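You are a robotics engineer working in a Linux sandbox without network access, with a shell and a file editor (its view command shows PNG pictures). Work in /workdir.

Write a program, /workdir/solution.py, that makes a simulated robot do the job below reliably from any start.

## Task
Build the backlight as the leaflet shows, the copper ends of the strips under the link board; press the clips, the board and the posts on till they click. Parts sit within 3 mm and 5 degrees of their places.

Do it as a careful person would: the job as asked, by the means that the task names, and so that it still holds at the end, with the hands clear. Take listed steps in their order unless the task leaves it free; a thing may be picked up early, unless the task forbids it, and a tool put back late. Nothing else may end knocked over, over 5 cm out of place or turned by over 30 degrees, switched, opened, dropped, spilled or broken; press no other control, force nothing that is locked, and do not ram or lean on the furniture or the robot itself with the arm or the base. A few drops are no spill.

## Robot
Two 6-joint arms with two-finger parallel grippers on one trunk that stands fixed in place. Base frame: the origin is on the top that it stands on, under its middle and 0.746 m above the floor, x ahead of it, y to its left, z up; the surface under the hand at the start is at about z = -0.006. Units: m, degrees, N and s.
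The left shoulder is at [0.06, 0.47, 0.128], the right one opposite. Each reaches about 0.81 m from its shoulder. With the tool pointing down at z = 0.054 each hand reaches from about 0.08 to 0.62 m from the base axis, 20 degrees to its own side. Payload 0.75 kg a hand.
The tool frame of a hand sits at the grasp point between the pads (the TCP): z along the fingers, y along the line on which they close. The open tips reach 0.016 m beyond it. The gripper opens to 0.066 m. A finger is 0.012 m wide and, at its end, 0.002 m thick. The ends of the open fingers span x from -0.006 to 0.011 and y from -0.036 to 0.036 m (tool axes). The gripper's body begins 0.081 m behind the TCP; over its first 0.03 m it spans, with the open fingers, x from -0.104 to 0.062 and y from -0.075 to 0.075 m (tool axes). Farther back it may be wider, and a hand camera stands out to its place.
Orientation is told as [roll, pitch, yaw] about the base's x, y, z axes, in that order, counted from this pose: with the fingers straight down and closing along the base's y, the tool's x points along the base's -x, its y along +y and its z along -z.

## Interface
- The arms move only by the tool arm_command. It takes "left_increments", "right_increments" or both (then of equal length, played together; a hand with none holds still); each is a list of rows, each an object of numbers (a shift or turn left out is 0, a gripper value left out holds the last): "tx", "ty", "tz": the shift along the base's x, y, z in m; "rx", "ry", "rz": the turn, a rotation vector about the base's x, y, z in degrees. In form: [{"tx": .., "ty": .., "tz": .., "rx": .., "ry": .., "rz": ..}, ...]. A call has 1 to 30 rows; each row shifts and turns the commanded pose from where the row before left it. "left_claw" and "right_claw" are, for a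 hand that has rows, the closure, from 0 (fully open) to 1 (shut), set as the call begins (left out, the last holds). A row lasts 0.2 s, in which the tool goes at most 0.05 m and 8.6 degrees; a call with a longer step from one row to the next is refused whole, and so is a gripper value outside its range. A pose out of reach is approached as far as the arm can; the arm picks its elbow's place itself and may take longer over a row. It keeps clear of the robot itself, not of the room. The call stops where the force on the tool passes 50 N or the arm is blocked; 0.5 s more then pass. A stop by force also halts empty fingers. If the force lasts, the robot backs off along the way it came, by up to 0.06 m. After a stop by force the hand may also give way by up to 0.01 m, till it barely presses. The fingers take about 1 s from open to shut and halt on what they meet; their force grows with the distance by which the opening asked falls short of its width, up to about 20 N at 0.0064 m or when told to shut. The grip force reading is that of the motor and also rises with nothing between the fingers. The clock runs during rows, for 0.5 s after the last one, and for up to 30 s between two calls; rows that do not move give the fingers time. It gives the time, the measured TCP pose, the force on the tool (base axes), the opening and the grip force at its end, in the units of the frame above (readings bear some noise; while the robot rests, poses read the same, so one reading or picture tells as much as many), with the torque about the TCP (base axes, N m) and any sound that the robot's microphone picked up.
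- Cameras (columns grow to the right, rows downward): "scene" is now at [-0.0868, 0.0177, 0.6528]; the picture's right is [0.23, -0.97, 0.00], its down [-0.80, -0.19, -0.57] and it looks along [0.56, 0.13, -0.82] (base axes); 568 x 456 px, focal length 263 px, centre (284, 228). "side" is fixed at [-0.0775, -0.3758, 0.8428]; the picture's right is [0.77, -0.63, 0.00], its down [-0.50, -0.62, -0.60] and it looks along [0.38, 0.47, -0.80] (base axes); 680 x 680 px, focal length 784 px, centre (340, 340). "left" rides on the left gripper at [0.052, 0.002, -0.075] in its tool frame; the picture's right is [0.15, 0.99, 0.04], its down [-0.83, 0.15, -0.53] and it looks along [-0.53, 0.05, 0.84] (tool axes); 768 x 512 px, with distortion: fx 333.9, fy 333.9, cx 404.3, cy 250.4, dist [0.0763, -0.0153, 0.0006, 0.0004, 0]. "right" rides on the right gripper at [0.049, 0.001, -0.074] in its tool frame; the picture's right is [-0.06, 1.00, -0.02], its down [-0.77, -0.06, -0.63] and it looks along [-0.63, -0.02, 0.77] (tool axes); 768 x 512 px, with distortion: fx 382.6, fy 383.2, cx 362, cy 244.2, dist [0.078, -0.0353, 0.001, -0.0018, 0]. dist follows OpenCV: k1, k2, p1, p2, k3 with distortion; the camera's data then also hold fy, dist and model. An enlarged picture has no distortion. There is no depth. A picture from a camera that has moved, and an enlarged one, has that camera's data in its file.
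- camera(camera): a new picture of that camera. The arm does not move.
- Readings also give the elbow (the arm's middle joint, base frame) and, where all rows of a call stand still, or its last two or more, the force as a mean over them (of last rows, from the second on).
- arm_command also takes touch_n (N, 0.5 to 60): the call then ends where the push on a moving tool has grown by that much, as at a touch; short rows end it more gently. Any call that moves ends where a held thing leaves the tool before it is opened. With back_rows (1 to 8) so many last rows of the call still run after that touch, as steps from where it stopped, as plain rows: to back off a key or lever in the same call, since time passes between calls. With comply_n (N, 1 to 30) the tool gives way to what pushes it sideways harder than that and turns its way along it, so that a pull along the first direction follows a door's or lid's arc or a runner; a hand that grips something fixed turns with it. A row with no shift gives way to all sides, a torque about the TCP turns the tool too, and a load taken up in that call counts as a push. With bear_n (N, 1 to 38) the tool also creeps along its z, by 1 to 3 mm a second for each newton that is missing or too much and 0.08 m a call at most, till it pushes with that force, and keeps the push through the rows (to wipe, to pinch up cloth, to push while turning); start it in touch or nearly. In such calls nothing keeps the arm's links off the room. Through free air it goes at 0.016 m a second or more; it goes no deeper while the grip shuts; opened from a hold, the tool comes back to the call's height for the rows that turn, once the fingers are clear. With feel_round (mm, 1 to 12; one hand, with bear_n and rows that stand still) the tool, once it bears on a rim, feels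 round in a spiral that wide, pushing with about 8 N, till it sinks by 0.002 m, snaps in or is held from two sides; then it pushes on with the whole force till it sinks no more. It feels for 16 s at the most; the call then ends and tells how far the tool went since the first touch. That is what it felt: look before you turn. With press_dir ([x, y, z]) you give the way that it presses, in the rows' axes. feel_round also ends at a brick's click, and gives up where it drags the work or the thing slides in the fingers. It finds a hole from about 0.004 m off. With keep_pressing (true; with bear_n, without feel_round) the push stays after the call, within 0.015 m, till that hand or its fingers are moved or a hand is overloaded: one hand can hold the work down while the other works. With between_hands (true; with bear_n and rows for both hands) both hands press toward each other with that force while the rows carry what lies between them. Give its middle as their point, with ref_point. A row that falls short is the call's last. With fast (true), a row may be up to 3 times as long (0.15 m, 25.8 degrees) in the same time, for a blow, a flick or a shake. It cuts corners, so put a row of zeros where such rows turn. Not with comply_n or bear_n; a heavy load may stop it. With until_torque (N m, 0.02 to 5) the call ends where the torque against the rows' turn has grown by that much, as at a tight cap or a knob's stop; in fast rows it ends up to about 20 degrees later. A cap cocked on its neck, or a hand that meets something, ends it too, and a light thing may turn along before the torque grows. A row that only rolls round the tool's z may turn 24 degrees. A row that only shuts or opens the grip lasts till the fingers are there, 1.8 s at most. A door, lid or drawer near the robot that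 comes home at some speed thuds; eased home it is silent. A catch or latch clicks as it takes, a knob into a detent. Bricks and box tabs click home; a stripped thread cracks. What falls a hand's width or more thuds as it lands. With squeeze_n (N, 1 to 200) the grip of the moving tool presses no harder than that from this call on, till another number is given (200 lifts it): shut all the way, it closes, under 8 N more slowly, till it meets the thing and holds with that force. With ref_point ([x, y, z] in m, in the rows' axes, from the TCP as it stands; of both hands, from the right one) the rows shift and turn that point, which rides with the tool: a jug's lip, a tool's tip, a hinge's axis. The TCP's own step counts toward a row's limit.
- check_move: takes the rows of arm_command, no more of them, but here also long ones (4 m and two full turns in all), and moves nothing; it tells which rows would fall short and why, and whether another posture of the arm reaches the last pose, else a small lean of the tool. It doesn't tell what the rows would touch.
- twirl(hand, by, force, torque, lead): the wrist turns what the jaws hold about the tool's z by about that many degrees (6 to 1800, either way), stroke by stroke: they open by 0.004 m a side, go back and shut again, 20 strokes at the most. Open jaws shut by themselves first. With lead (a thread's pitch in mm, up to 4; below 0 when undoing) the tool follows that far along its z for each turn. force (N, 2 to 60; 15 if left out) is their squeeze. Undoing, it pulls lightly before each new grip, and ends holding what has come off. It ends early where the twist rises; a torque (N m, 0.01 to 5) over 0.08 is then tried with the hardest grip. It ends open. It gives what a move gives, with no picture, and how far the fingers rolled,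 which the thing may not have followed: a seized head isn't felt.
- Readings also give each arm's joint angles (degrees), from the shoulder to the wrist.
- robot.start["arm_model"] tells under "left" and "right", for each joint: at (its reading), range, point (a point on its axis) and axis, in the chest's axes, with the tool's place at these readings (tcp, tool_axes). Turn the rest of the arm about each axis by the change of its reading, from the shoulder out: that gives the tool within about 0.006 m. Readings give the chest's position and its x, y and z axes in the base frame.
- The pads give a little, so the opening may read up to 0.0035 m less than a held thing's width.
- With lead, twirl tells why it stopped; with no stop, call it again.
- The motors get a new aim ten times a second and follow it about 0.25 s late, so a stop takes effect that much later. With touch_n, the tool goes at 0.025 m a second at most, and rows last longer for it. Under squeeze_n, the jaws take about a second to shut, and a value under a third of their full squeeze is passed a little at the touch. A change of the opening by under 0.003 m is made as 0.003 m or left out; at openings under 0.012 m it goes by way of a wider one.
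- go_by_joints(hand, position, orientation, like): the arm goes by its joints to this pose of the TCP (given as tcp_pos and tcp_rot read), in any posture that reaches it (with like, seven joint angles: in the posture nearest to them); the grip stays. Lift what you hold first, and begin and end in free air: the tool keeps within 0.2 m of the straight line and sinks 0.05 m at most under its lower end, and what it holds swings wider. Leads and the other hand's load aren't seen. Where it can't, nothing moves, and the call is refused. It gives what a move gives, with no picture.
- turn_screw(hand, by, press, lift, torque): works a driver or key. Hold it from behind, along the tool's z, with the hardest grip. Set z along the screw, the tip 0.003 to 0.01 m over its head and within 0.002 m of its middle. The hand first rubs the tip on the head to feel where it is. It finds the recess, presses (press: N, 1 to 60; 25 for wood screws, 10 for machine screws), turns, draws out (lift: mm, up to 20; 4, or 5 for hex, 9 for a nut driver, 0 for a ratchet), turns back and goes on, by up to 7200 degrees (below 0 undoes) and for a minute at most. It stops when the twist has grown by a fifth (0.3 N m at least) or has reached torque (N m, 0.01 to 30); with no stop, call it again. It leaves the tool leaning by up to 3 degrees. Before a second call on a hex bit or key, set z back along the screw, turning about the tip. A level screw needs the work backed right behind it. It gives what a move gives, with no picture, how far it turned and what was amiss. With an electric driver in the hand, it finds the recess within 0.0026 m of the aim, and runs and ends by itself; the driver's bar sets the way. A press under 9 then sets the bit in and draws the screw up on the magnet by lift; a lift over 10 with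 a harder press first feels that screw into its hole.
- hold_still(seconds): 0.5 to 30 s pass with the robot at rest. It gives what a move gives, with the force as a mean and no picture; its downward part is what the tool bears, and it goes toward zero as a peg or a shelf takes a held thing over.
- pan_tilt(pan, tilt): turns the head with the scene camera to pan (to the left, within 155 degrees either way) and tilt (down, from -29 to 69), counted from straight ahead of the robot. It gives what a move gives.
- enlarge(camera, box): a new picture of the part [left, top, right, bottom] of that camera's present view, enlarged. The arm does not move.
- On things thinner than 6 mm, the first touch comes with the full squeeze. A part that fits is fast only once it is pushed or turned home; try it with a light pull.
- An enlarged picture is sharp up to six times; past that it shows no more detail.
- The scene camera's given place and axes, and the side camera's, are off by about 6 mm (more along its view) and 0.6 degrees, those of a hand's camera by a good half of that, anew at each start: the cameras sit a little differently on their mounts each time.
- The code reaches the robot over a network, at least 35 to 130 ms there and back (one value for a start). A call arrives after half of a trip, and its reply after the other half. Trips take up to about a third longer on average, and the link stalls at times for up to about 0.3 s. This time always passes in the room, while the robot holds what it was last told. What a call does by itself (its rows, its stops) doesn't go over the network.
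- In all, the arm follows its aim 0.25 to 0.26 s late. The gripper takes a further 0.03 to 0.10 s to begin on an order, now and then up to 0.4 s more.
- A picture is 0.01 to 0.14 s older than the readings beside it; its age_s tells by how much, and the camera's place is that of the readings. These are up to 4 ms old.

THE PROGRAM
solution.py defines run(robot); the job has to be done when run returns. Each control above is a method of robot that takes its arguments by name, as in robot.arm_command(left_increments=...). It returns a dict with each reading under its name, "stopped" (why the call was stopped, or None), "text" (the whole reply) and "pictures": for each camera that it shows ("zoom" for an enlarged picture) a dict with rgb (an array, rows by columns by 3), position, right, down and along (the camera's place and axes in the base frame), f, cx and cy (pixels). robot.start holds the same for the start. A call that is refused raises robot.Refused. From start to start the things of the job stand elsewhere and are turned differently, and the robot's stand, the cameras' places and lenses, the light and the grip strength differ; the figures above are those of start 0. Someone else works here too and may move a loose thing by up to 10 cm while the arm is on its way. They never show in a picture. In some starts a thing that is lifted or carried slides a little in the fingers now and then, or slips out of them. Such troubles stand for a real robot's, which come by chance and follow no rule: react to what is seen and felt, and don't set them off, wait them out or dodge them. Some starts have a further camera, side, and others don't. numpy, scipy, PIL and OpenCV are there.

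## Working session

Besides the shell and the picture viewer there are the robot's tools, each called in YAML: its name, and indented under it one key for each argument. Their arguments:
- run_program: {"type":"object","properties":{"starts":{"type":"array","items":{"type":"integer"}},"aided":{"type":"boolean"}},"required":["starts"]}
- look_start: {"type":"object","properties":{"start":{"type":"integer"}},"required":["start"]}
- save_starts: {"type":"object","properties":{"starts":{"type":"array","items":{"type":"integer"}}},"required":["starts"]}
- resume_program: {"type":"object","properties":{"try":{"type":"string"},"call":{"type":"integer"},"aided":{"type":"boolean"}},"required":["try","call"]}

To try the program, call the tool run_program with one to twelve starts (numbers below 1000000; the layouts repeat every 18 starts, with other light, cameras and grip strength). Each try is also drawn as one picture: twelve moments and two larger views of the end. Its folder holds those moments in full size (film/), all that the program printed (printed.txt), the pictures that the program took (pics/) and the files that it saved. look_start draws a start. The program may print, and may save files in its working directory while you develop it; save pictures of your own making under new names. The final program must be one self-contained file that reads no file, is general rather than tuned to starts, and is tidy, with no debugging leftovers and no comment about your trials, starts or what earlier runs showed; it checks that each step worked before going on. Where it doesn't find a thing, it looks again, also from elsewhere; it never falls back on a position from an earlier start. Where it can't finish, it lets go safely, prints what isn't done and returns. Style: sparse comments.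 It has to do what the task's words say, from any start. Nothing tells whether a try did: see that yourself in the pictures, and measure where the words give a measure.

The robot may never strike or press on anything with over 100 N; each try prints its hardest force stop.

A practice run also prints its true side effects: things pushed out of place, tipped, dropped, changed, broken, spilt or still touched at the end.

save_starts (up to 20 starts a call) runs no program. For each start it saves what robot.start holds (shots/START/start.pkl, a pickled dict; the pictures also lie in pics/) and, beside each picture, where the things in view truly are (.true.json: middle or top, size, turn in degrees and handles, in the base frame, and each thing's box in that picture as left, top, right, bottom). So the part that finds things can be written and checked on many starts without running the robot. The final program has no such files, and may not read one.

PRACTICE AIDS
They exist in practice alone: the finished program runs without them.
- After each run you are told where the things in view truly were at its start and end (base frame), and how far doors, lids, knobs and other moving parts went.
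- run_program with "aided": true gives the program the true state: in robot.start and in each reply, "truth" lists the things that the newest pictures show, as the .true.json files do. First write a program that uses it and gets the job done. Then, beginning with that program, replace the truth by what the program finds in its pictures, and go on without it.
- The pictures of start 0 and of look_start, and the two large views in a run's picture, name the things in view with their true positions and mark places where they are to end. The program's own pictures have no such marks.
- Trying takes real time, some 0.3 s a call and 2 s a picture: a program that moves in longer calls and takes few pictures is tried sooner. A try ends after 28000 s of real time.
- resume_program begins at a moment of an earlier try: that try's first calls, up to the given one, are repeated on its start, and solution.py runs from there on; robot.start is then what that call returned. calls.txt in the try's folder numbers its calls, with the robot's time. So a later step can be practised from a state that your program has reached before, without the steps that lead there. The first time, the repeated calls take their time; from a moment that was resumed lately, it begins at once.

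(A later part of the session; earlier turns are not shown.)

```bash
cd /workdir && cat src/g_job.py
```

```text
from f_plan import *
# ---------------------------------------------------------------- the job

CRUISE = TABLE + 50 * MM
HOVER = 36 * MM
PATIENCE = 10


class Job:
    def __init__(self, robot):
        self.arms = [Arm(robot, "left"), Arm(robot, "right")]
        self.bench = Bench(robot, self.arms)
        self.current = None
        self.last_seen = self.pan.T[:3, 3]

    @property
    def pan(self):
        return self.bench.pan

    def go_home(self, arm):
        if norm(offset(arm.tool, arm.home)[:3]) > 30 * MM:
            self.fly(arm, arm.home)

    def fly(self, arm, goal):
        """Up, across and down, as low as is safe and round the tall things."""
        if goal is not arm.home:
            self.go_home(self.arms[arm is self.arms[0]])
        boxes = BODY + [np.vstack(fingers(arm.width, 0))] + ([apply(arm.held, arm.load.kind.corners)] if arm.load else [])
        obstacles = self.bench.obstacles(arm.load)
        tall = obstacles[obstacles[:, 2] > CRUISE - 8 * MM]

        def stages(*stops):
            return [arm.pose_at(along(t)) for along in (arm.path(arm.angles(a), b) for a, b in zip(stops, stops[1:]))
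                    for t in np.linspace(0, 1, 16)]

        def lifted(T, poses):
            return raised(T, max(0, CRUISE - T[2, 3] - min((np.vstack(boxes) @ P[2, :3]).min() for P in poses)))

        def room(route):
            return min(box_gap(apply(inv(T), tall), box) for T in stages(*route) for box in boxes)

        sweep = stages(arm.tool, goal)
        first, last = lifted(arm.tool, sweep), lifted(goal, sweep)
        routes = [[first, last]]
        side = np.sign(arm.kin.shoulder[1])
        for x, y in itertools.product((0.3, 0.25, 0.35), (0.15, 0.25)):
            via = vec(x, side * y, min(first[2, 3], last[2, 3]))
            routes.append([first, pose(via, first), pose(via, last), last])
        enough = min(20 * MM, room([first, first]) - 2 * MM, room([last, last]) - 2 * MM)
        route = next((route for route in routes if room(route) >= enough), None) or max(routes, key=room)
        stops = [arm.tool] + route + [goal]
        arm.travel(*[b for a, b in zip(stops, stops[1:]) if norm(offset(a, b)) > 1e-6])

    def take_stock(self):
        for arm in self.arms:
            place = arm.tool[:3, 3]
            self.go_home(arm)
            if arm.load and arm.width < arm.load.kind.width - 8 * MM:
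                self.bench.loose.remove(arm.load)
                arm.load, self.last_seen = None, place
        self.bench.survey()
        self.current = None

    def persist(self, step, *arguments):
        """Repeats a step, after a fresh look at the bench, till it works."""
        for attempt in range(PATIENCE):
            try:
                if attempt:
                    self.take_stock()
                return step(*arguments)
            except Setback as setback:
                reason = setback
        raise reason

    # ------------------------------------------------------------ calibration

    def sight(self, arm, tolerance):
        """Where the tool truly is, going by the pan."""
        T = self.pan.locate(arm.look(), 12 * DEG, freedom(20, 20, 20, 4, 4, 4))
        tool = None if T is None else self.pan.T @ inv(T) @ arm.tool
        if tool is None or norm(offset(tool, arm.tool)[:3]) > tolerance:
            raise Setback("the pan is not where it was")
        return tool

    def overlook(self, arm, spot, yaw, pitch, height):
        """A pose from which the hand's camera has a spot in view, or None."""
        R = attitude(heading(spot - arm.kin.shoulder) + yaw * DEG, pitch * DEG)
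        T = pose(spot + height * UP - 0.7 * height * (R @ arm.camera[:3, 2]) * vec(1, 1, 0), R)
        back = unit((arm.kin.shoulder + vec(0.12, 0, 0) - spot) * vec(1, 1, 0))
        poses = (pose(T[:3, 3] + distance * back, R) for distance in np.arange(0, 0.3, 0.01))
        return next((T for T in poses if strain(arm, T) < 3 and body_gap(T, self.bench.furniture) > 35 * MM), None)

    def begin(self):
        for arm in self.arms:
            arm.travel(arm.home)
        self.bench.aim()
        self.bench.find_pan(measure=True)
        self.bench.find_furniture()

    def first_sight(self, arm):
        self.fly(arm, self.overlook(arm, self.pan.T[:3, 3], 0, 0, 0.13))
        arm.find_own_fingers()
        arm.errors, arm.sightings = 0 * arm.errors, []
        arm.learn(self.sight(arm, 50 * MM))

    def measure_size(self, arm):
        """With the fingertips on the pan's floor, the camera's height and so the pan's size are known."""
        self.first_sight(arm)
        poses = [self.pan.T @ pose((0, 0, 16 * MM), attitude(yaw)) @ pose((-PINCH[0], 0, 0)) for yaw in (0, np.pi)]
        touch = min(poses, key=lambda T: strain(arm, T) + abs(arm.angles(T)[5]))
        self.fly(arm, raised(touch, 35 * MM))
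        arm.learn(self.sight(arm, 6 * MM))
        arm.travel(raised(touch, 12 * MM), speed=10 * MM)
        arm.settle(raised(touch, 12 * MM), across=2 * MM, height=3 * MM)
        arm.travel(raised(touch, -5 * MM), speed=5 * MM)
        arm.bear(4)
        tool = self.sight(arm, 6 * MM)
        tips, camera = apply(tool, np.vstack(fingers(arm.width, 0)))[:, 2].min(), (tool @ arm.camera)[2, 3]
        ratio = (camera - tips) / (camera - self.pan.T[2, 3])
        if abs(ratio - 1) > 0.05:
            raise Setback("the fingers did not reach the pan's floor")
        self.bench.pan = Pan(self.pan.scale * ratio, self.pan.T)
        self.go_home(arm)
        self.bench.find_pan()

    def calibrate(self, arm):
        """Learns the arm's errors from views of the pan, which must stay put meanwhile."""
        before = self.pan.T
        self.first_sight(arm)
        for stance in ((0, 0, 0.07), (70, 30, 0.12), (70, -25, 0.12), (-70, 0, 0.13), (-70, 30, 0.12)):
            T = self.overlook(arm, before[:3, 3], *stance)
            if T is not None:
                self.fly(arm, T)
                with contextlib.suppress(Setback):
                    arm.learn(self.sight(arm, 12 * MM))
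        self.go_home(arm)
        self.bench.find_pan()
        if len(arm.sightings) < 2 or norm(offset(self.pan.T, before)[:2]) > 2.5 * MM:
            raise Setback("the pan has moved")

    # ------------------------------------------------------------ taking and setting down

    def hunt(self, kind):
        """Goes over the bench with the hands' cameras till a part of this kind shows."""
        spots = lattice(block((200, 440), (-360, 440), [0]), 160)
        for spot in [self.last_seen * vec(1, 1, 0)] + sorted(spots, key=lambda spot: norm(spot - self.last_seen)):
            arm = self.arms[int(spot[1] < 0)]
            T = self.overlook(arm, spot, 0, 20, 0.11)
            if T is None:
                continue
            self.fly(arm, T)
            arm.grip(FULL_OPENING)
            found = sorted(self.bench.find_parts(arm.look(), kind), key=self.bench.trust, reverse=True)
            for part in found[:3]:
                if self.bench.trust(part) > 0.3 and self.inspect(arm, part):
                    self.bench.loose.append(part)
                    return
        raise Setback(f"no loose {kind.name} is to be found")

    def inspect(self, arm, part):
        """Finds a part exactly, from close by. Tells whether it is there."""
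        kind = part.kind
        view = arm.look(part.middle + block((-40, 40), (-40, 40), [0]) if kind.round else None)
        spins = np.arange(-3, 3.1, 1) if not kind.round else (-7, 0, 7) if posture(part.T) == LYING else (0,)
        T, share = kind.match(view, [kind.spun(part.T, a * DEG) for a in spins], 14 * MM)
        if share < 0.85:
            yaws = YAWS if kind.round else heading(part.T[:, 1]) + vec(-92, -90, -88) * DEG
            other = kind.match(view, [kind.resting(R, part.middle, level) for R in kind.attitudes(yaws, True)
                                      for level in self.bench.levels(part.middle, kind)], 22 * MM)
            T, share = other if other[1] > share + 0.1 else (T, share)
        if share < (0.58 if kind.round else 0.5):
            self.bench.phantoms.append(part.middle)
            return False
        part.T, part.score = T, share
        return True

    def seize(self, arm, part, tool, side):
        """Shuts the fingers on a part. Where something is in their way, the hand edges aside, taking the part along."""
        arm.travel(backed(tool, HOVER), backed(tool, 13 * MM), speed=10 * MM)
        arm.settle(backed(tool, 13 * MM), across=1.5 * MM, height=3 * MM, tilt=1.5 * DEG)
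        rim = TABLE + TRAY_RIM - apply(tool, np.vstack(fingers(arm.width, 0)))[:, 2].min()
        for shift in vec(0, 3, 10) * MM:
            goal = tool @ pose((0, side * shift, 0))
            if shift:
                lift = max(rim, -arm.way_to(goal)[2]) + 1.5 * MM
                for T in (tool, goal):
                    arm.settle(raised(T, lift), across=2 * MM, height=1 * MM, tilt=4 * DEG, tries=3)
            arm.settle(goal, across=1.2 * MM, height=1 * MM, yaw=1 * DEG, tilt=3 * DEG, tries=5)
            if norm(arm.way_to(goal)[:2]) < 3 * MM and -arm.way_to(goal)[2] < 2.5 * MM + shift / 7:
                held = inv(tool) @ part.T
                arm.held = nudged(held, offset(inv(arm.tool) @ part.T, held) * vec(1, 0, 1, 0, 1, 0))
                arm.grip(0)
                if -5 * MM < arm.width - part.kind.width < 0.5 * MM:
                    return True
                arm.grip(part.kind.width + JAW_ROOM)
        return False

    def take(self, part, step):
        arm, kind, bench = step.arm, part.kind, self.bench
        bench.misses.append(step.tool)
        arm.grip(kind.width + (JAW_ROOM if kind.round else 30 * MM))
        self.fly(arm, backed(step.tool, HOVER))
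        if not self.inspect(arm, part):
            raise Setback(f"the {kind.name} is not where it was seen")
        astray = bench.in_pan(part.middle) and norm(part.middle - apply(step.T, kind.handle)) > 5 * MM
        if astray or part.T[:3, 2] @ step.T[:3, 2] < np.cos(25 * DEG):
            return
        axis = 2 if kind.round else 1
        spin = heading(part.T[:, axis]) - heading(step.T[:, axis]) if norm(step.T[:2, axis]) > 0.7 else 0
        tool = hand_on(kind, part.T, turn(0, 0, spin) @ step.tool[:3, :3])
        if not kind.round:
            arm.grip(kind.width + JAW_ROOM)
        obstacles = bench.obstacles(part)
        side = max((1, -1), key=lambda y: finger_gap(step.tool @ pose(vec(0, 14 * y, 9) * MM), arm.width, obstacles))
        if self.seize(arm, part, tool, side):
            arm.load, part.fumbles = part, 0
            bench.misses.pop()
        arm.travel(raised(arm.tool, 25 * MM), speed=10 * MM)
        if not arm.load or arm.width < kind.width - 5 * MM:
            raise Setback(f"the fingers did not get the {kind.name}")
        self.measure_hold(arm, arm.look(apply(arm.tool, block((-22, 22), (-22, 22), (-12, 30))) if kind.round else None))

    def let_go(self, arm):
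        arm.grip(arm.width + JAW_ROOM + 2 * MM)
        arm.load, self.last_seen = None, arm.tool[:3, 3]
        arm.travel(raised(backed(arm.tool, 15 * MM), 15 * MM), speed=10 * MM)

    def put(self, part, step):
        arm = step.arm
        self.fly(arm, raised(step.tool, 10 * MM))
        arm.settle(raised(step.tool, 5 * MM), across=3 * MM, height=3 * MM, yaw=3 * DEG)
        arm.land(raised(step.tool, -0.7 * MM))
        self.let_go(arm)
        part.T = step.T

    # ------------------------------------------------------------ fitting

    def measure_hold(self, arm, view):
        """Finds how the part sits in the hand. It slides and turns in the pads' plane."""
        kind, camera = arm.load.kind, view.T
        pads = pose(R=turn(np.pi / 2, 0, 0))
        view.T, expected = pads @ arm.camera, pads @ arm.held
        spins = np.arange(-7, 8) * (1 if kind.name == "strip" else 7) * DEG
        roll = 0.5 if kind.round else 2

        def refined(start, *slack):
            return fit_outline(view, start, kind.looks, freedom(*slack), reaches(view, start, 1.5, 1, 0.7, 0.5), expected)

        T, share = refined(expected, 0.5, 0.3, 0.3, roll, roll, 1.5)
        slips = search(view, kind.looks, [kind.spun(expected, spin) for spin in spins], 8 * MM)[:6]
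        other, other_share = max((refined(start, 2, 0.7, 0.3, roll, roll, 20) for _, start in slips), key=lambda fit: fit[1])
        if other_share > max(share + 0.12, 0.62):
            T, share = other, other_share
        view.T = camera
        if share > 0.45:
            arm.held = inv(pads) @ T

    def vantage(self, arm, seat, T, span):
        """A pose beside T, by up to `span` mm more than the least, that shows the seat's pins and other marks."""
        lens, pan = arm.lens, self.pan
        lens.T = arm.camera
        held = [apply(arm.held, solid) for solid in arm.load.kind.solids] if arm.load else []
        lens.hidden = lens.mask(np.eye(4), gripper(arm.width) + held, 7)
        pins = np.vstack([guide.before for guide in pan.guides(seat)])

        def merit(P):
            own, marks = (lens.shows(lens.project(apply(inv(P) @ pan.T, points)), 25).sum() for points in (pins, pan.marks))
            return (2 * own + min(marks, 2 + span / 12) - 30 * norm(offset(P, T)) - 0.2 * min(strain(arm, P), 50)
                    + min(body_gap(P, self.bench.furniture) / MM - 15, 0))

        shifts = lattice(block((-11 - span, -11 + span), (-span, span), [0]), max(span / 3, 1))
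        return max((pose(T[:3, 3] + turn(0, 0, heading(T[:, 0])) @ shift, T) for shift in shifts), key=merit)

    def check_pan(self, arm, view, expected, slack, least):
        """The pan's pose as this hand has it."""
        if arm.load:
            view.hide(arm.tool @ arm.held, arm.load.kind.solids, 4)
        pan = self.pan.confirm(view, expected, slack, least)
        self.pan.move(pan, self.pan.T[2, 3])
        return pan

    def approach(self, arm, seat, T):
        """Looks at a seat from above. Gives the view and the pan's pose."""
        self.fly(arm, self.vantage(arm, seat, T, 48))
        view = arm.look()
        return view, self.check_pan(arm, view, self.pan.T, freedom(4, 4, 2, 0.4, 0.4, 1), 2)

    def aim(self, arm, seat, pan, place):
        """Looks at the part and the pins from close by, and corrects the pan's pose."""
        kind = seat.kind
        hover = self.vantage(arm, seat, raised(pan @ place @ inv(arm.held), kind.stroke + 8 * MM), 0 if kind.round else 15)
        arm.descend(hover)
        arm.settle(hover, across=2 * MM, height=2 * MM, tilt=1 * DEG)
        view = arm.look((pan @ place)[:3, 3] + block((-30, 30), (-30, 30), (0, 30)) if kind.round else None)
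        self.measure_hold(arm, view)
        if norm(offset(pan @ place @ inv(arm.held), hover)[3:]) > 9 * DEG:
            raise Setback(f"the {kind.name} has turned in the fingers")
        view.hide(arm.tool @ arm.held, kind.solids, 3)
        if not kind.round:
            pan = self.pan.confirm(view, pan, freedom(2, 2, 0.7, 0.2, 0.2, 0.3), 1)
        if seat.pins:
            pan, share = fit_outline(view, pan, [self.pan.pins(seat)], freedom(3, 3, 0.3, 0.01, 0.01, 0.01),
                                     reaches(view, pan @ place, 3, 2, 1, 0.6, 0.6))
            if share < 0.4:
                raise Setback("a pin is not where it was")
        return pan

    def engage(self, arm, seated, kind):
        """Lowers the part over its pins, circling ever wider while it rests on them. Tells whether it went down."""
        over = raised(seated, kind.stroke + 2.5 * MM)
        arm.settle(raised(over, 5 * MM), across=2 * MM, height=3 * MM, tilt=1.5 * DEG)
        arm.settle(over, across=0.6 * MM, yaw=(2 if kind.round else 0.2) * DEG)
        for radius in (1 * MM, 2 * MM):
            if arm.land(seated) < 2.5 * MM:
                return True
            arm.stir(radius)
        return arm.land(seated) < (2.5 if kind.name == "strip" else 3.8) * MM

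    def is_seated(self, view, seat, pan):
        kind, T = seat.kind, pan @ seat.T
        if any(self.pan.is_bare(view, pan, guide) == (guide is seat) for guide in self.pan.guides(seat)):
            return False
        _, found = search(view, kind.looks, [T], 3 * MM)[0]
        found, share = fit_outline(view, found, kind.looks, freedom(2, 2, 0.5, 0.5, 0.5, 1), reaches(view, T, 1.5, 1, 0.6), T)
        clear = share > (0.3 if kind.name == "post" else 0.45)
        return clear and norm(apply(found, kind.corners) - apply(T, kind.corners), axis=1).max() < 3 * MM

    def fit(self, part, step):
        arm, kind, seat, place = step.arm, part.kind, step.seat, inv(self.pan.T) @ step.T
        seat.failures += 1
        view, pan = self.approach(arm, seat, raised(step.tool, CRUISE - step.T[2, 3]))
        if seat.pins and not self.pan.is_bare(view, pan, seat):
            seat.filled = self.is_seated(view, seat, pan)
            raise Setback(f"something covers the pins for a {kind.name}")
        arm.clicks = 0
        for _ in range(2):
            pan = self.aim(arm, seat, pan, place)
            down = self.engage(arm, pan @ place @ inv(arm.held), kind)
            pan = self.check_pan(arm, arm.look(), pan, freedom(3, 3, 0.3, 0.1, 0.1, 0.3), 0)
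            if arm.clicks or down and norm(offset(arm.tool @ arm.held, pan @ place)[:2]) < 4 * MM:
                break
            arm.travel(raised(arm.tool, 12 * MM), speed=10 * MM)
        else:
            part.fumbles += 1
            raise Setback(f"the {kind.name} does not go onto its pins")
        arm.push(13 if seat.pins else 0, 2.5 * MM)
        seat.filled = True
        self.bench.loose.remove(part)
        self.let_go(arm)
        seat.home = arm.clicks > 0

    def press(self, arm, tool):
        """Presses with shut fingertips, which take a post's spike between them. Tells whether it clicked."""
        arm.clicks = 0
        arm.grip(2 * JAW_ROOM)
        arm.descend(raised(tool, 9 * MM))
        arm.settle(raised(tool, 4.5 * MM), across=0.7 * MM, yaw=4 * DEG, tilt=1.5 * DEG)
        arm.grip(0)
        with contextlib.suppress(Setback):
            if arm.land(tool) < 7 * MM:
                arm.push(38, 6 * MM)
        self.let_go(arm)
        return arm.clicks > 0

    def secure(self, seat):
        """Makes sure that a part sits on its pins, and presses it home if it has yet to click."""
        part = Part(seat.kind, self.pan.T @ seat.T, 0.55)
        cost, step = min(Planner(self.bench, part).presses(), key=lambda option: option[0])
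        if cost == np.inf:
            raise Setback(f"no hand can press the {seat.kind.name}")
        arm, place = step.arm, inv(self.pan.T) @ step.tool
        arm.grip(seat.kind.width + 30 * MM)
        view, pan = self.approach(arm, seat, raised(step.tool, CRUISE + 18 * MM - step.tool[2, 3]))
        if not self.is_seated(view, seat, pan):
            seat.filled = False
            self.bench.loose.append(part)
        elif not seat.pins or self.press(arm, pan @ place):
            seat.home = True
        else:
            self.bench.misses.append(step.tool)
            seat.presses += 1
            if seat.presses < 5:
                raise Setback(f"the {seat.kind.name} does not click")
            print(f"A {seat.kind.name} is pressed down on its pins, but was not heard to click.")
            seat.home = True

    def choose(self, kind):
        """The part to go on with, and its next step."""
        def urgent(part):
            return part is self.current or self.bench.in_pan(part.middle)

        if not self.bench.of_kind(kind):
            self.hunt(kind)
        parts = [arm.load for arm in self.arms if arm.load] or self.bench.of_kind(kind)
        best = np.inf, None, None
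        for part in sorted(parts, key=lambda part: not urgent(part)):
            cost, step = Planner(self.bench, part).first_step()
            if cost < best[0]:
                best = cost, part, step
            if cost < (np.inf if urgent(part) else 12 + REGRIP_COST * posture(part.T)):
                break
        if best[0] == np.inf:
            self.bench.phantoms += [part.middle for part in parts]
            raise Setback(f"no hand can bring a {kind.name} to its seat")
        return best[1:]

    def add(self, kind):
        """Brings one more part of this kind home."""
        wanting = self.pan.wanting(kind)
        for _ in range(14):
            waiting = [seat for seat in wanting if seat.filled]
            if waiting and not any(arm.load for arm in self.arms):
                self.secure(waiting[0])
            else:
                self.current, step = self.choose(kind)
                getattr(self, step.action)(self.current, step)
            if self.pan.wanting(kind) != wanting:
                return
        raise Setback(f"a {kind.name} will not stand up")

    def build(self):
        self.begin()
        self.persist(self.measure_size, self.arms[0])
        for arm in self.arms:
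            self.persist(self.calibrate, arm)
        for kind in self.pan.kinds:
            self.persist(self.take_stock)
            while self.pan.wanting(kind):
                self.persist(self.add, kind)

    def withdraw(self, arm):
        """Sets down what the hand holds and takes it clear."""
        if arm.load:
            _, step = min(Planner(self.bench, arm.load).puts(arm, arm.held), key=lambda option: option[0], default=(0, None))
            if step is None:
                raise Setback(f"there is no room to set the {arm.load.kind.name} down")
            self.put(arm.load, step)
        self.go_home(arm)


def run(robot):
    job = Job(robot)
    try:
        job.build()
    except (Setback, robot.Refused) as trouble:
        missing = [f"{len(job.pan.wanting(kind))} x {kind.name}" for kind in job.pan.kinds if job.pan.wanting(kind)]
        print(f"Not fitted: {', '.join(missing)}, because {trouble}.")
    for arm in job.arms:
        try:
            job.persist(job.withdraw, arm)
        except (Setback, robot.Refused) as trouble:
            print(f"The {arm.name} hand is not clear, because {trouble}.")
```

```bash
cd /workdir && cat src/a_geom.py src/b_vision.py
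```

```text
"""Builds the LED backlight: strips, clips, link board and posts, in the leaflet's order."""
import contextlib
import heapq
import itertools
from collections import namedtuple

import cv2
import numpy as np
from scipy.ndimage import map_coordinates
from scipy.optimize import least_squares
from scipy.spatial import cKDTree
from scipy.spatial.transform import Rotation

MM = 0.001
DEG = np.pi / 180
UP = np.array([0.0, 0.0, 1.0])
DOWNWARD = np.diag([-1.0, 1.0, -1.0])
norm = np.linalg.norm


class Setback(Exception):
    """A step did not work and may be tried again."""


# ---------------------------------------------------------------- geometry

def vec(*values):
    return np.array(values, float)


def unit(v):
    return v / norm(v)


def wrap(angle):
    return (angle + np.pi) % (2 * np.pi) - np.pi


def heading(v):
    return np.arctan2(v[1], v[0])


def turn(*rotvec):
    return cv2.Rodrigues(np.array(rotvec, float))[0]


def rotvec(R):
    return Rotation.from_matrix(R[:3, :3]).as_rotvec()


def pose(p=(0, 0, 0), R=None):
    T = np.eye(4)
    T[:3, 3] = p
    if R is not None:
        T[:3, :3] = R[:3, :3]
    return T


def inv(T):
    return pose(-T[:3, :3].T @ T[:3, 3], T[:3, :3].T)


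def apply(T, points):
    return np.asarray(points) @ T[:3, :3].T + T[:3, 3]


def nudged(T, step):
    """T shifted and turned about its own origin, both in the outer frame's axes."""
    return pose(T[:3, 3] + step[:3], turn(*step[3:6]) @ T[:3, :3])


def offset(T, origin):
    return np.r_[T[:3, 3] - origin[:3, 3], rotvec(T[:3, :3] @ origin[:3, :3].T)]


def raised(T, height):
    return pose(T[:3, 3] + height * UP, T)


def lean(T):
    return np.arccos(np.clip(T[2, 2], -1, 1))


def attitude(yaw, pitch=0.0):
    """Tool axes; a positive pitch lifts the camera's side of the gripper."""
    return turn(0, 0, yaw) @ turn(0, pitch, 0) @ DOWNWARD


class Kinematics:
    """Waist, shoulder, elbow and a spherical wrist. The angles are geometric, the same for both arms."""

    def __init__(self, model, chest):
        point = np.array(model["point"]) + chest
        self.shoulder = point[1]
        self.upper = norm(point[3] - point[1])
        self.fore = norm(point[5] - point[3])
        self.hand = norm(np.array(model["tcp"]) + chest - point[5])
        self.bend_limit = model["range"][5][1] * DEG
        self.roll_limit = model["range"][6][1] * DEG

    def joints(self, q):
        waist = turn(0, 0, q[0])
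        elbow = self.shoulder + waist @ turn(0, q[1], 0) @ vec(0, 0, self.upper)
        forearm = waist @ turn(0, q[1] + q[2], 0)
        return elbow, elbow + self.fore * forearm[:, 2], forearm

    def forward(self, q):
        _, wrist, forearm = self.joints(q)
        R = forearm @ turn(0, 0, q[3]) @ turn(0, q[4], 0) @ turn(0, 0, q[5])
        return pose(wrist + self.hand * R[:, 2], R)

    def inverse(self, T):
        w = T[:3, 3] - self.hand * T[:3, 2] - self.shoulder
        elbow = np.arccos(np.clip((w @ w - self.upper ** 2 - self.fore ** 2) / (2 * self.upper * self.fore), -1, 1))
        shoulder = (np.arctan2(norm(w[:2]), w[2])
                    - np.arctan2(self.fore * np.sin(elbow), self.upper + self.fore * np.cos(elbow)))
        M = (turn(0, 0, heading(w)) @ turn(0, shoulder + elbow, 0)).T @ T[:3, :3]
        return vec(heading(w), shoulder, elbow, heading(M[:, 2]), lean(M), np.arctan2(M[2, 1], -M[2, 0]))
from a_geom import *
# ---------------------------------------------------------------- pictures

Look = namedtuple("Look", "solids channel least either_way covers", defaults=[False, ()])


class View:
    """An undistorted, white-balanced picture and its camera's pose."""

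    def __init__(self, picture, T=None):
        self.f = picture["f"]
        self.centre = vec(picture["cx"], picture["cy"]) - 0.5
        axes = np.c_[picture["right"], picture["down"], picture["along"]]
        self.T = pose(picture["position"], Rotation.from_matrix(axes).as_matrix()) if T is None else T
        self.size = vec(*picture["rgb"].shape[1::-1])
        log = np.log(cv2.GaussianBlur(picture["rgb"].astype(np.float32), (0, 0), 0.8) + 20)
        few = log[::4, ::4].reshape(-1, 3)
        few = few[(np.ptp(few, axis=1) < 0.35) & (few.mean(1) > np.log(100))]
        if len(few) > 50:
            log -= np.median(few - few.mean(1, keepdims=True), 0)
        r, g, b = cv2.split(log)
        self.white = np.minimum(np.minimum(r, g), b)
        self.black = -np.maximum(np.maximum(r, g), b)
        self.soot = self.black - 0.8 * np.maximum(b - r, -0.45)
        self.tint = -self.white - self.black
        self.plain = (self.tint < 0.5) & (b - r < 0.22) & (np.abs(2 * g - r - b) < 0.3)
        self.yellow = np.clip(np.minimum(r, g) - b - np.maximum(r - g - 0.3, 0), 0, 0.6)
        self.copper = np.clip(r - np.maximum(g, b) - 0.3 * np.maximum(g - b, 0), 0, 0.4)
        self.green = np.clip(g - np.maximum(r, b), 0, 0.3)
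        self.blue = np.minimum(b - g, 2 * (g - r))
        self.dark = -np.minimum((r + g + b) / 3, np.log(130))
        self.hidden = np.zeros(r.shape, np.uint8)

    def project(self, points):
        c = apply(inv(self.T), points)
        return self.centre + self.f * c[..., :2] / np.maximum(c[..., 2:], 5 * MM)

    def on_level(self, pixels, z):
        xy = (np.asarray(pixels) - self.centre) / self.f
        ray = np.concatenate([xy, np.ones_like(xy[..., :1])], -1) @ self.T[:3, :3].T
        return self.T[:3, 3] + ray * (z - self.T[2, 3]) / ray[..., 2:]

    def resolution(self, point):
        """Pixels per metre at a point."""
        return self.f / np.maximum(apply(inv(self.T), point)[..., 2], 30 * MM)

    def shows(self, pixels, margin=3):
        inside = np.all((pixels >= margin) & (pixels <= self.size - 1 - margin), -1)
        return inside & (sample(self.hidden, pixels) == 0)

    def slopes(self, look, blur):
        """Per pixel: the edge's direction, shorter where the edge is faint, and whether the pixel is shown."""
        image = cv2.GaussianBlur(getattr(self, look.channel), (0, 0), max(blur, 0.3))
        gx, gy = cv2.Sobel(image, -1, 1, 0), cv2.Sobel(image, -1, 0, 1)
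        shown = np.pad(np.float32(self.hidden == 0)[1:-1, 1:-1], 1)
        gain = shown / np.sqrt(gx ** 2 + gy ** 2 + (3 * look.least / np.hypot(blur, 1.0)) ** 2)
        return np.dstack([gx * gain, gy * gain, shown]).astype(np.float32)

    def hulls(self, T, solids):
        """For each convex solid in view, the corners of its outline and their pixels."""
        for solid in solids:
            solid = solid[apply(inv(self.T) @ T, solid)[:, 2] > 15 * MM]
            if len(solid) >= 3:
                uv = self.project(apply(T, solid))
                order = cv2.convexHull(uv.astype(np.float32), returnPoints=False)[:, 0]
                yield solid[order], uv[order]

    def mask(self, T, solids, grow=0):
        image = np.zeros_like(self.hidden)
        for _, uv in self.hulls(T, solids):
            cv2.fillConvexPoly(image, np.round(uv * 8).astype(np.int32), 255, shift=3)
        return (cv2.dilate if grow > 0 else cv2.erode)(image, disc(2 * abs(grow) + 1))

    def hide(self, T, solids, grow=2):
        self.hidden |= self.mask(T, solids, grow)


def disc(size):
    return cv2.getStructuringElement(cv2.MORPH_ELLIPSE, (int(size) | 1,) * 2)


def opened(image, size):
    return cv2.morphologyEx(image.astype(np.float32), cv2.MORPH_OPEN, disc(size))


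def relief(image, size):
    """How far things narrower than `size` stand out from their surroundings."""
    return cv2.morphologyEx(cv2.medianBlur(image, 3), cv2.MORPH_TOPHAT, np.ones((int(size) | 1,) * 2, np.uint8))


def sample(image, pixels):
    return map_coordinates(image, [pixels[..., 1], pixels[..., 0]], order=1, mode="nearest")


def spots(image, threshold, smallest=3):
    """Middles and areas of the patches that exceed a threshold."""
    count, labels, stats, _ = cv2.connectedComponentsWithStats((image > threshold).astype(np.uint8))
    rows, cols = np.nonzero(labels)
    owner, weight = labels[rows, cols], image[rows, cols] - 0.5 * threshold
    sums = np.array([np.bincount(owner, weight * k, count)[1:] for k in (cols, rows, 1)]).T
    big = stats[1:, 4] >= smallest
    return sums[big, :2] / sums[big, 2:], stats[1:, 4][big]


def outline(view, T, look, spacing=3.0, only_shown=True):
    """Visible points (in the thing's frame) on the outline of a union of solids, and their normals in the picture."""
    points, normals, owners, sides = [np.zeros((0, 3))], [np.zeros((0, 2))], [np.zeros(0)], []
    for corners, uv in view.hulls(T, look.solids):
        side = np.roll(uv, -1, 0) - uv
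        length = norm(side, axis=1) + 1e-9
        normal = np.c_[side[:, 1], -side[:, 0]] / length[:, None]
        run = np.r_[0, np.cumsum(length)]
        s = np.linspace(0, run[-1], int(np.clip(run[-1] / spacing, 10, 300)), endpoint=False)
        k = np.searchsorted(run, s, "right") - 1
        points.append(corners[k] + ((s - run[k]) / length[k])[:, None] * (np.roll(corners, -1, 0) - corners)[k])
        normals.append(normal[k])
        owners.append(np.full(len(s), len(sides)))
        sides.append((normal, (normal * uv).sum(1)))
    points, normals, owners = np.vstack(points), np.vstack(normals), np.concatenate(owners)
    uv = view.project(apply(T, points))
    keep = view.shows(uv) | (not only_shown)
    for i, (normal, level) in enumerate(sides):
        keep &= (owners == i) | ((uv @ normal.T - level).max(1) > 0.5)
    ray = apply(inv(T), view.T[:3, 3]) - points + 1e-12
    for cover in look.covers:
        cuts = (np.stack([cover.min(0) + 0.1 * MM, cover.max(0) - 0.1 * MM])[:, None] - points) / ray
        keep &= np.maximum(cuts.min(0).max(1), 0) > cuts.max(0).min(1)
    return points[keep], normals[keep]


def find_edges(image, uv, normals, reach, either_way):
    """Along each normal: where the image drops most steeply, and by how much."""
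    steps = np.arange(-reach - 2, reach + 3.0)
    profile = sample(image, uv[:, None] + steps[:, None] * normals[:, None])
    drop, steep = (level[:, :-2] - level[:, 2:] for level in (profile, np.sinh(profile)))
    if either_way:
        drop, steep = np.abs(drop), np.abs(steep)
    rows, k = np.arange(len(uv)), 1 + np.argmax(steep[:, 1:-1] * (1 - 0.5 * np.abs(steps[2:-2]) / reach), 1)
    before, peak, after = (steep[rows, k + i] for i in (-1, 0, 1))
    shift = np.clip(0.5 * (after - before) / np.maximum(2 * peak - before - after, 1e-6), -1, 1)
    return steps[k + 1] + shift, drop[rows, k]


def reaches(view, T, *millimetres):
    return [int(max(3, m * MM * view.resolution(T[:3, 3]))) for m in millimetres]


def fit_outline(view, T, looks, freedom, reaches, expected=None):
    """Moves T till its outlines lie on edges. Gives the pose and the share of the outline that was found."""
    expected = T if expected is None else expected
    share = 0.0
    for reach in reaches:
        found, total = [], 0
        for look in looks:
            points, normals = outline(view, T, look)
            uv = view.project(apply(T, points))
            distance, drop = find_edges(getattr(view, look.channel), uv, normals, reach, look.either_way)
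            good = (drop > look.least) & view.shows(uv + distance[:, None] * normals)
            found.append(np.c_[points, normals, distance][good])
            total += len(points)
        found = np.vstack(found)
        if len(found) < 8:
            return T, 0.0
        points, normals, distance = found[:, :3], found[:, 3:5], found[:, 5]
        uv = view.project(apply(T, points))
        J = np.array([((view.project(apply(nudged(T, 1e-5 * d), points)) - uv) * normals).sum(1) / 1e-5
                      for d in np.eye(6)]).T
        step = np.zeros(6)
        for spread in (reach, 0.4 * reach, 0.2 * reach):
            weight = 1 / (1 + ((distance - J @ step) / spread) ** 2) / (0.5 * reach) ** 2
            step = np.linalg.solve(J.T @ (J * weight[:, None]) + np.diag(freedom ** -2),
                                   J.T @ (weight * distance) - offset(T, expected) / freedom ** 2)
        T = nudged(T, step)
        share = np.sum(np.abs(distance - J @ step) < 1.5) / total
    return T, share


def search(view, looks, poses, radius):
    """Slides each pose over its level and gives (score, pose) where its outline suits the picture best, best first."""
    detail = view.resolution(poses[0][:3, 3])
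    step = max(1.0 * MM, 1.0 / detail)
    grid = np.arange(-int(radius / step), int(radius / step) + 1) * step
    shifts = np.array([(x, y, 0) for x in grid for y in grid if np.hypot(x, y) <= radius])
    slopes = [view.slopes(look, 0.5 * MM * detail) for look in looks]
    results = []
    for T in poses:
        total, count = np.zeros(len(shifts)), np.full(len(shifts), 4.0)
        for look, slope in zip(looks, slopes):
            points, normals = outline(view, T, look, 2 * step * detail, only_shown=False)
            c = np.float32(apply(inv(view.T) @ T, points)) + np.float32(shifts @ view.T[:3, :3])[:, None]
            u, v = (np.clip(view.centre[i] + 0.5 + view.f * c[..., i] / c[..., 2], 0, view.size[i] - 1).astype(int)
                    for i in (0, 1))
            gx, gy, shown = np.moveaxis(slope[v, u], -1, 0)
            across, along = -gx * normals[:, 0] - gy * normals[:, 1], gx * normals[:, 1] - gy * normals[:, 0]
            total += (across * (across if look.either_way else np.abs(across)) - along ** 2).sum(1)
            count += (0.3 + 0.7 * shown).sum(1)
        best = np.argmax(total / count)
        results.append((total[best] / count[best], pose(T[:3, 3] + shifts[best], T)))
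    return sorted(results, key=lambda result: -result[0])


def constellation(view, T, marks, pixels, spin):
    """The pose, turned by up to `spin` from T, at which most of the marks lie on the pixels."""
    world = apply(T, marks)
    seen, known = (p[:, 0] + 1j * p[:, 1] for p in (view.on_level(pixels, world[:, 2].mean()), world))
    i, j = np.nonzero(np.triu(np.abs(np.abs(known[:, None] - known) - 0.11) < 0.055))
    k, m = np.nonzero(np.abs(np.abs(seen[:, None] - seen) - 0.11) < 0.07)
    ratio = (seen[m] - seen[k]) / (known[j] - known[i])[:, None]
    a, b = np.nonzero((np.abs(np.abs(ratio) - 1) < 0.14) & (np.abs(np.angle(ratio)) <= spin))
    if not len(a):
        return T
    ratio, shift = ratio[a, b], seen[k[b]] - ratio[a, b] * known[i[a]]
    moved = ratio[:, None] * known + shift[:, None]
    gaps = cKDTree(np.c_[seen.real, seen.imag]).query(np.stack([moved.real, moved.imag], -1))[0]
    best = np.argmax(np.exp(-(gaps / (6 * MM)) ** 2).sum(1) - 5 * np.abs(moved - known).mean(1))
    size, camera = np.abs(ratio[best]), view.T[:3, 3]
    origin = ratio[best] * complex(*T[:2, 3]) + shift[best]
    origin = vec(origin.real, origin.imag, world[:, 2].mean() - size * marks[:, 2].mean())
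    return pose(camera + (origin - camera) / size, turn(0, 0, np.angle(ratio[best])) @ T[:3, :3])


def freedom(x, y, z, roll, pitch, yaw):
    return np.r_[vec(x, y, z) * MM, vec(roll, pitch, yaw) * DEG]


def fit_marks(view, T, marks, pixels, slack, gates):
    """Moves T till its marks lie on the nearest of the pixels. Gives the pose and which marks were found."""
    step, found = np.zeros(6), np.zeros(len(marks), bool)
    for gate in gates if len(pixels) else ():
        world = apply(nudged(T, step), marks)
        gaps = norm(view.project(world)[:, None] - pixels, axis=2)
        nearest = gaps.argmin(1)
        found = (gaps.min(1) < gate * view.resolution(world)) & (gaps.argmin(0)[nearest] == np.arange(len(marks)))

        def misfit(x):
            error = view.project(apply(nudged(T, x), marks[found])) - pixels[nearest[found]]
            return np.r_[(error / (1 + (error / 1.5) ** 2) ** 0.25).ravel() / 0.7, x / slack]

        step = least_squares(misfit, step, x_scale=slack, max_nfev=15).x
    return nudged(T, step), found
```

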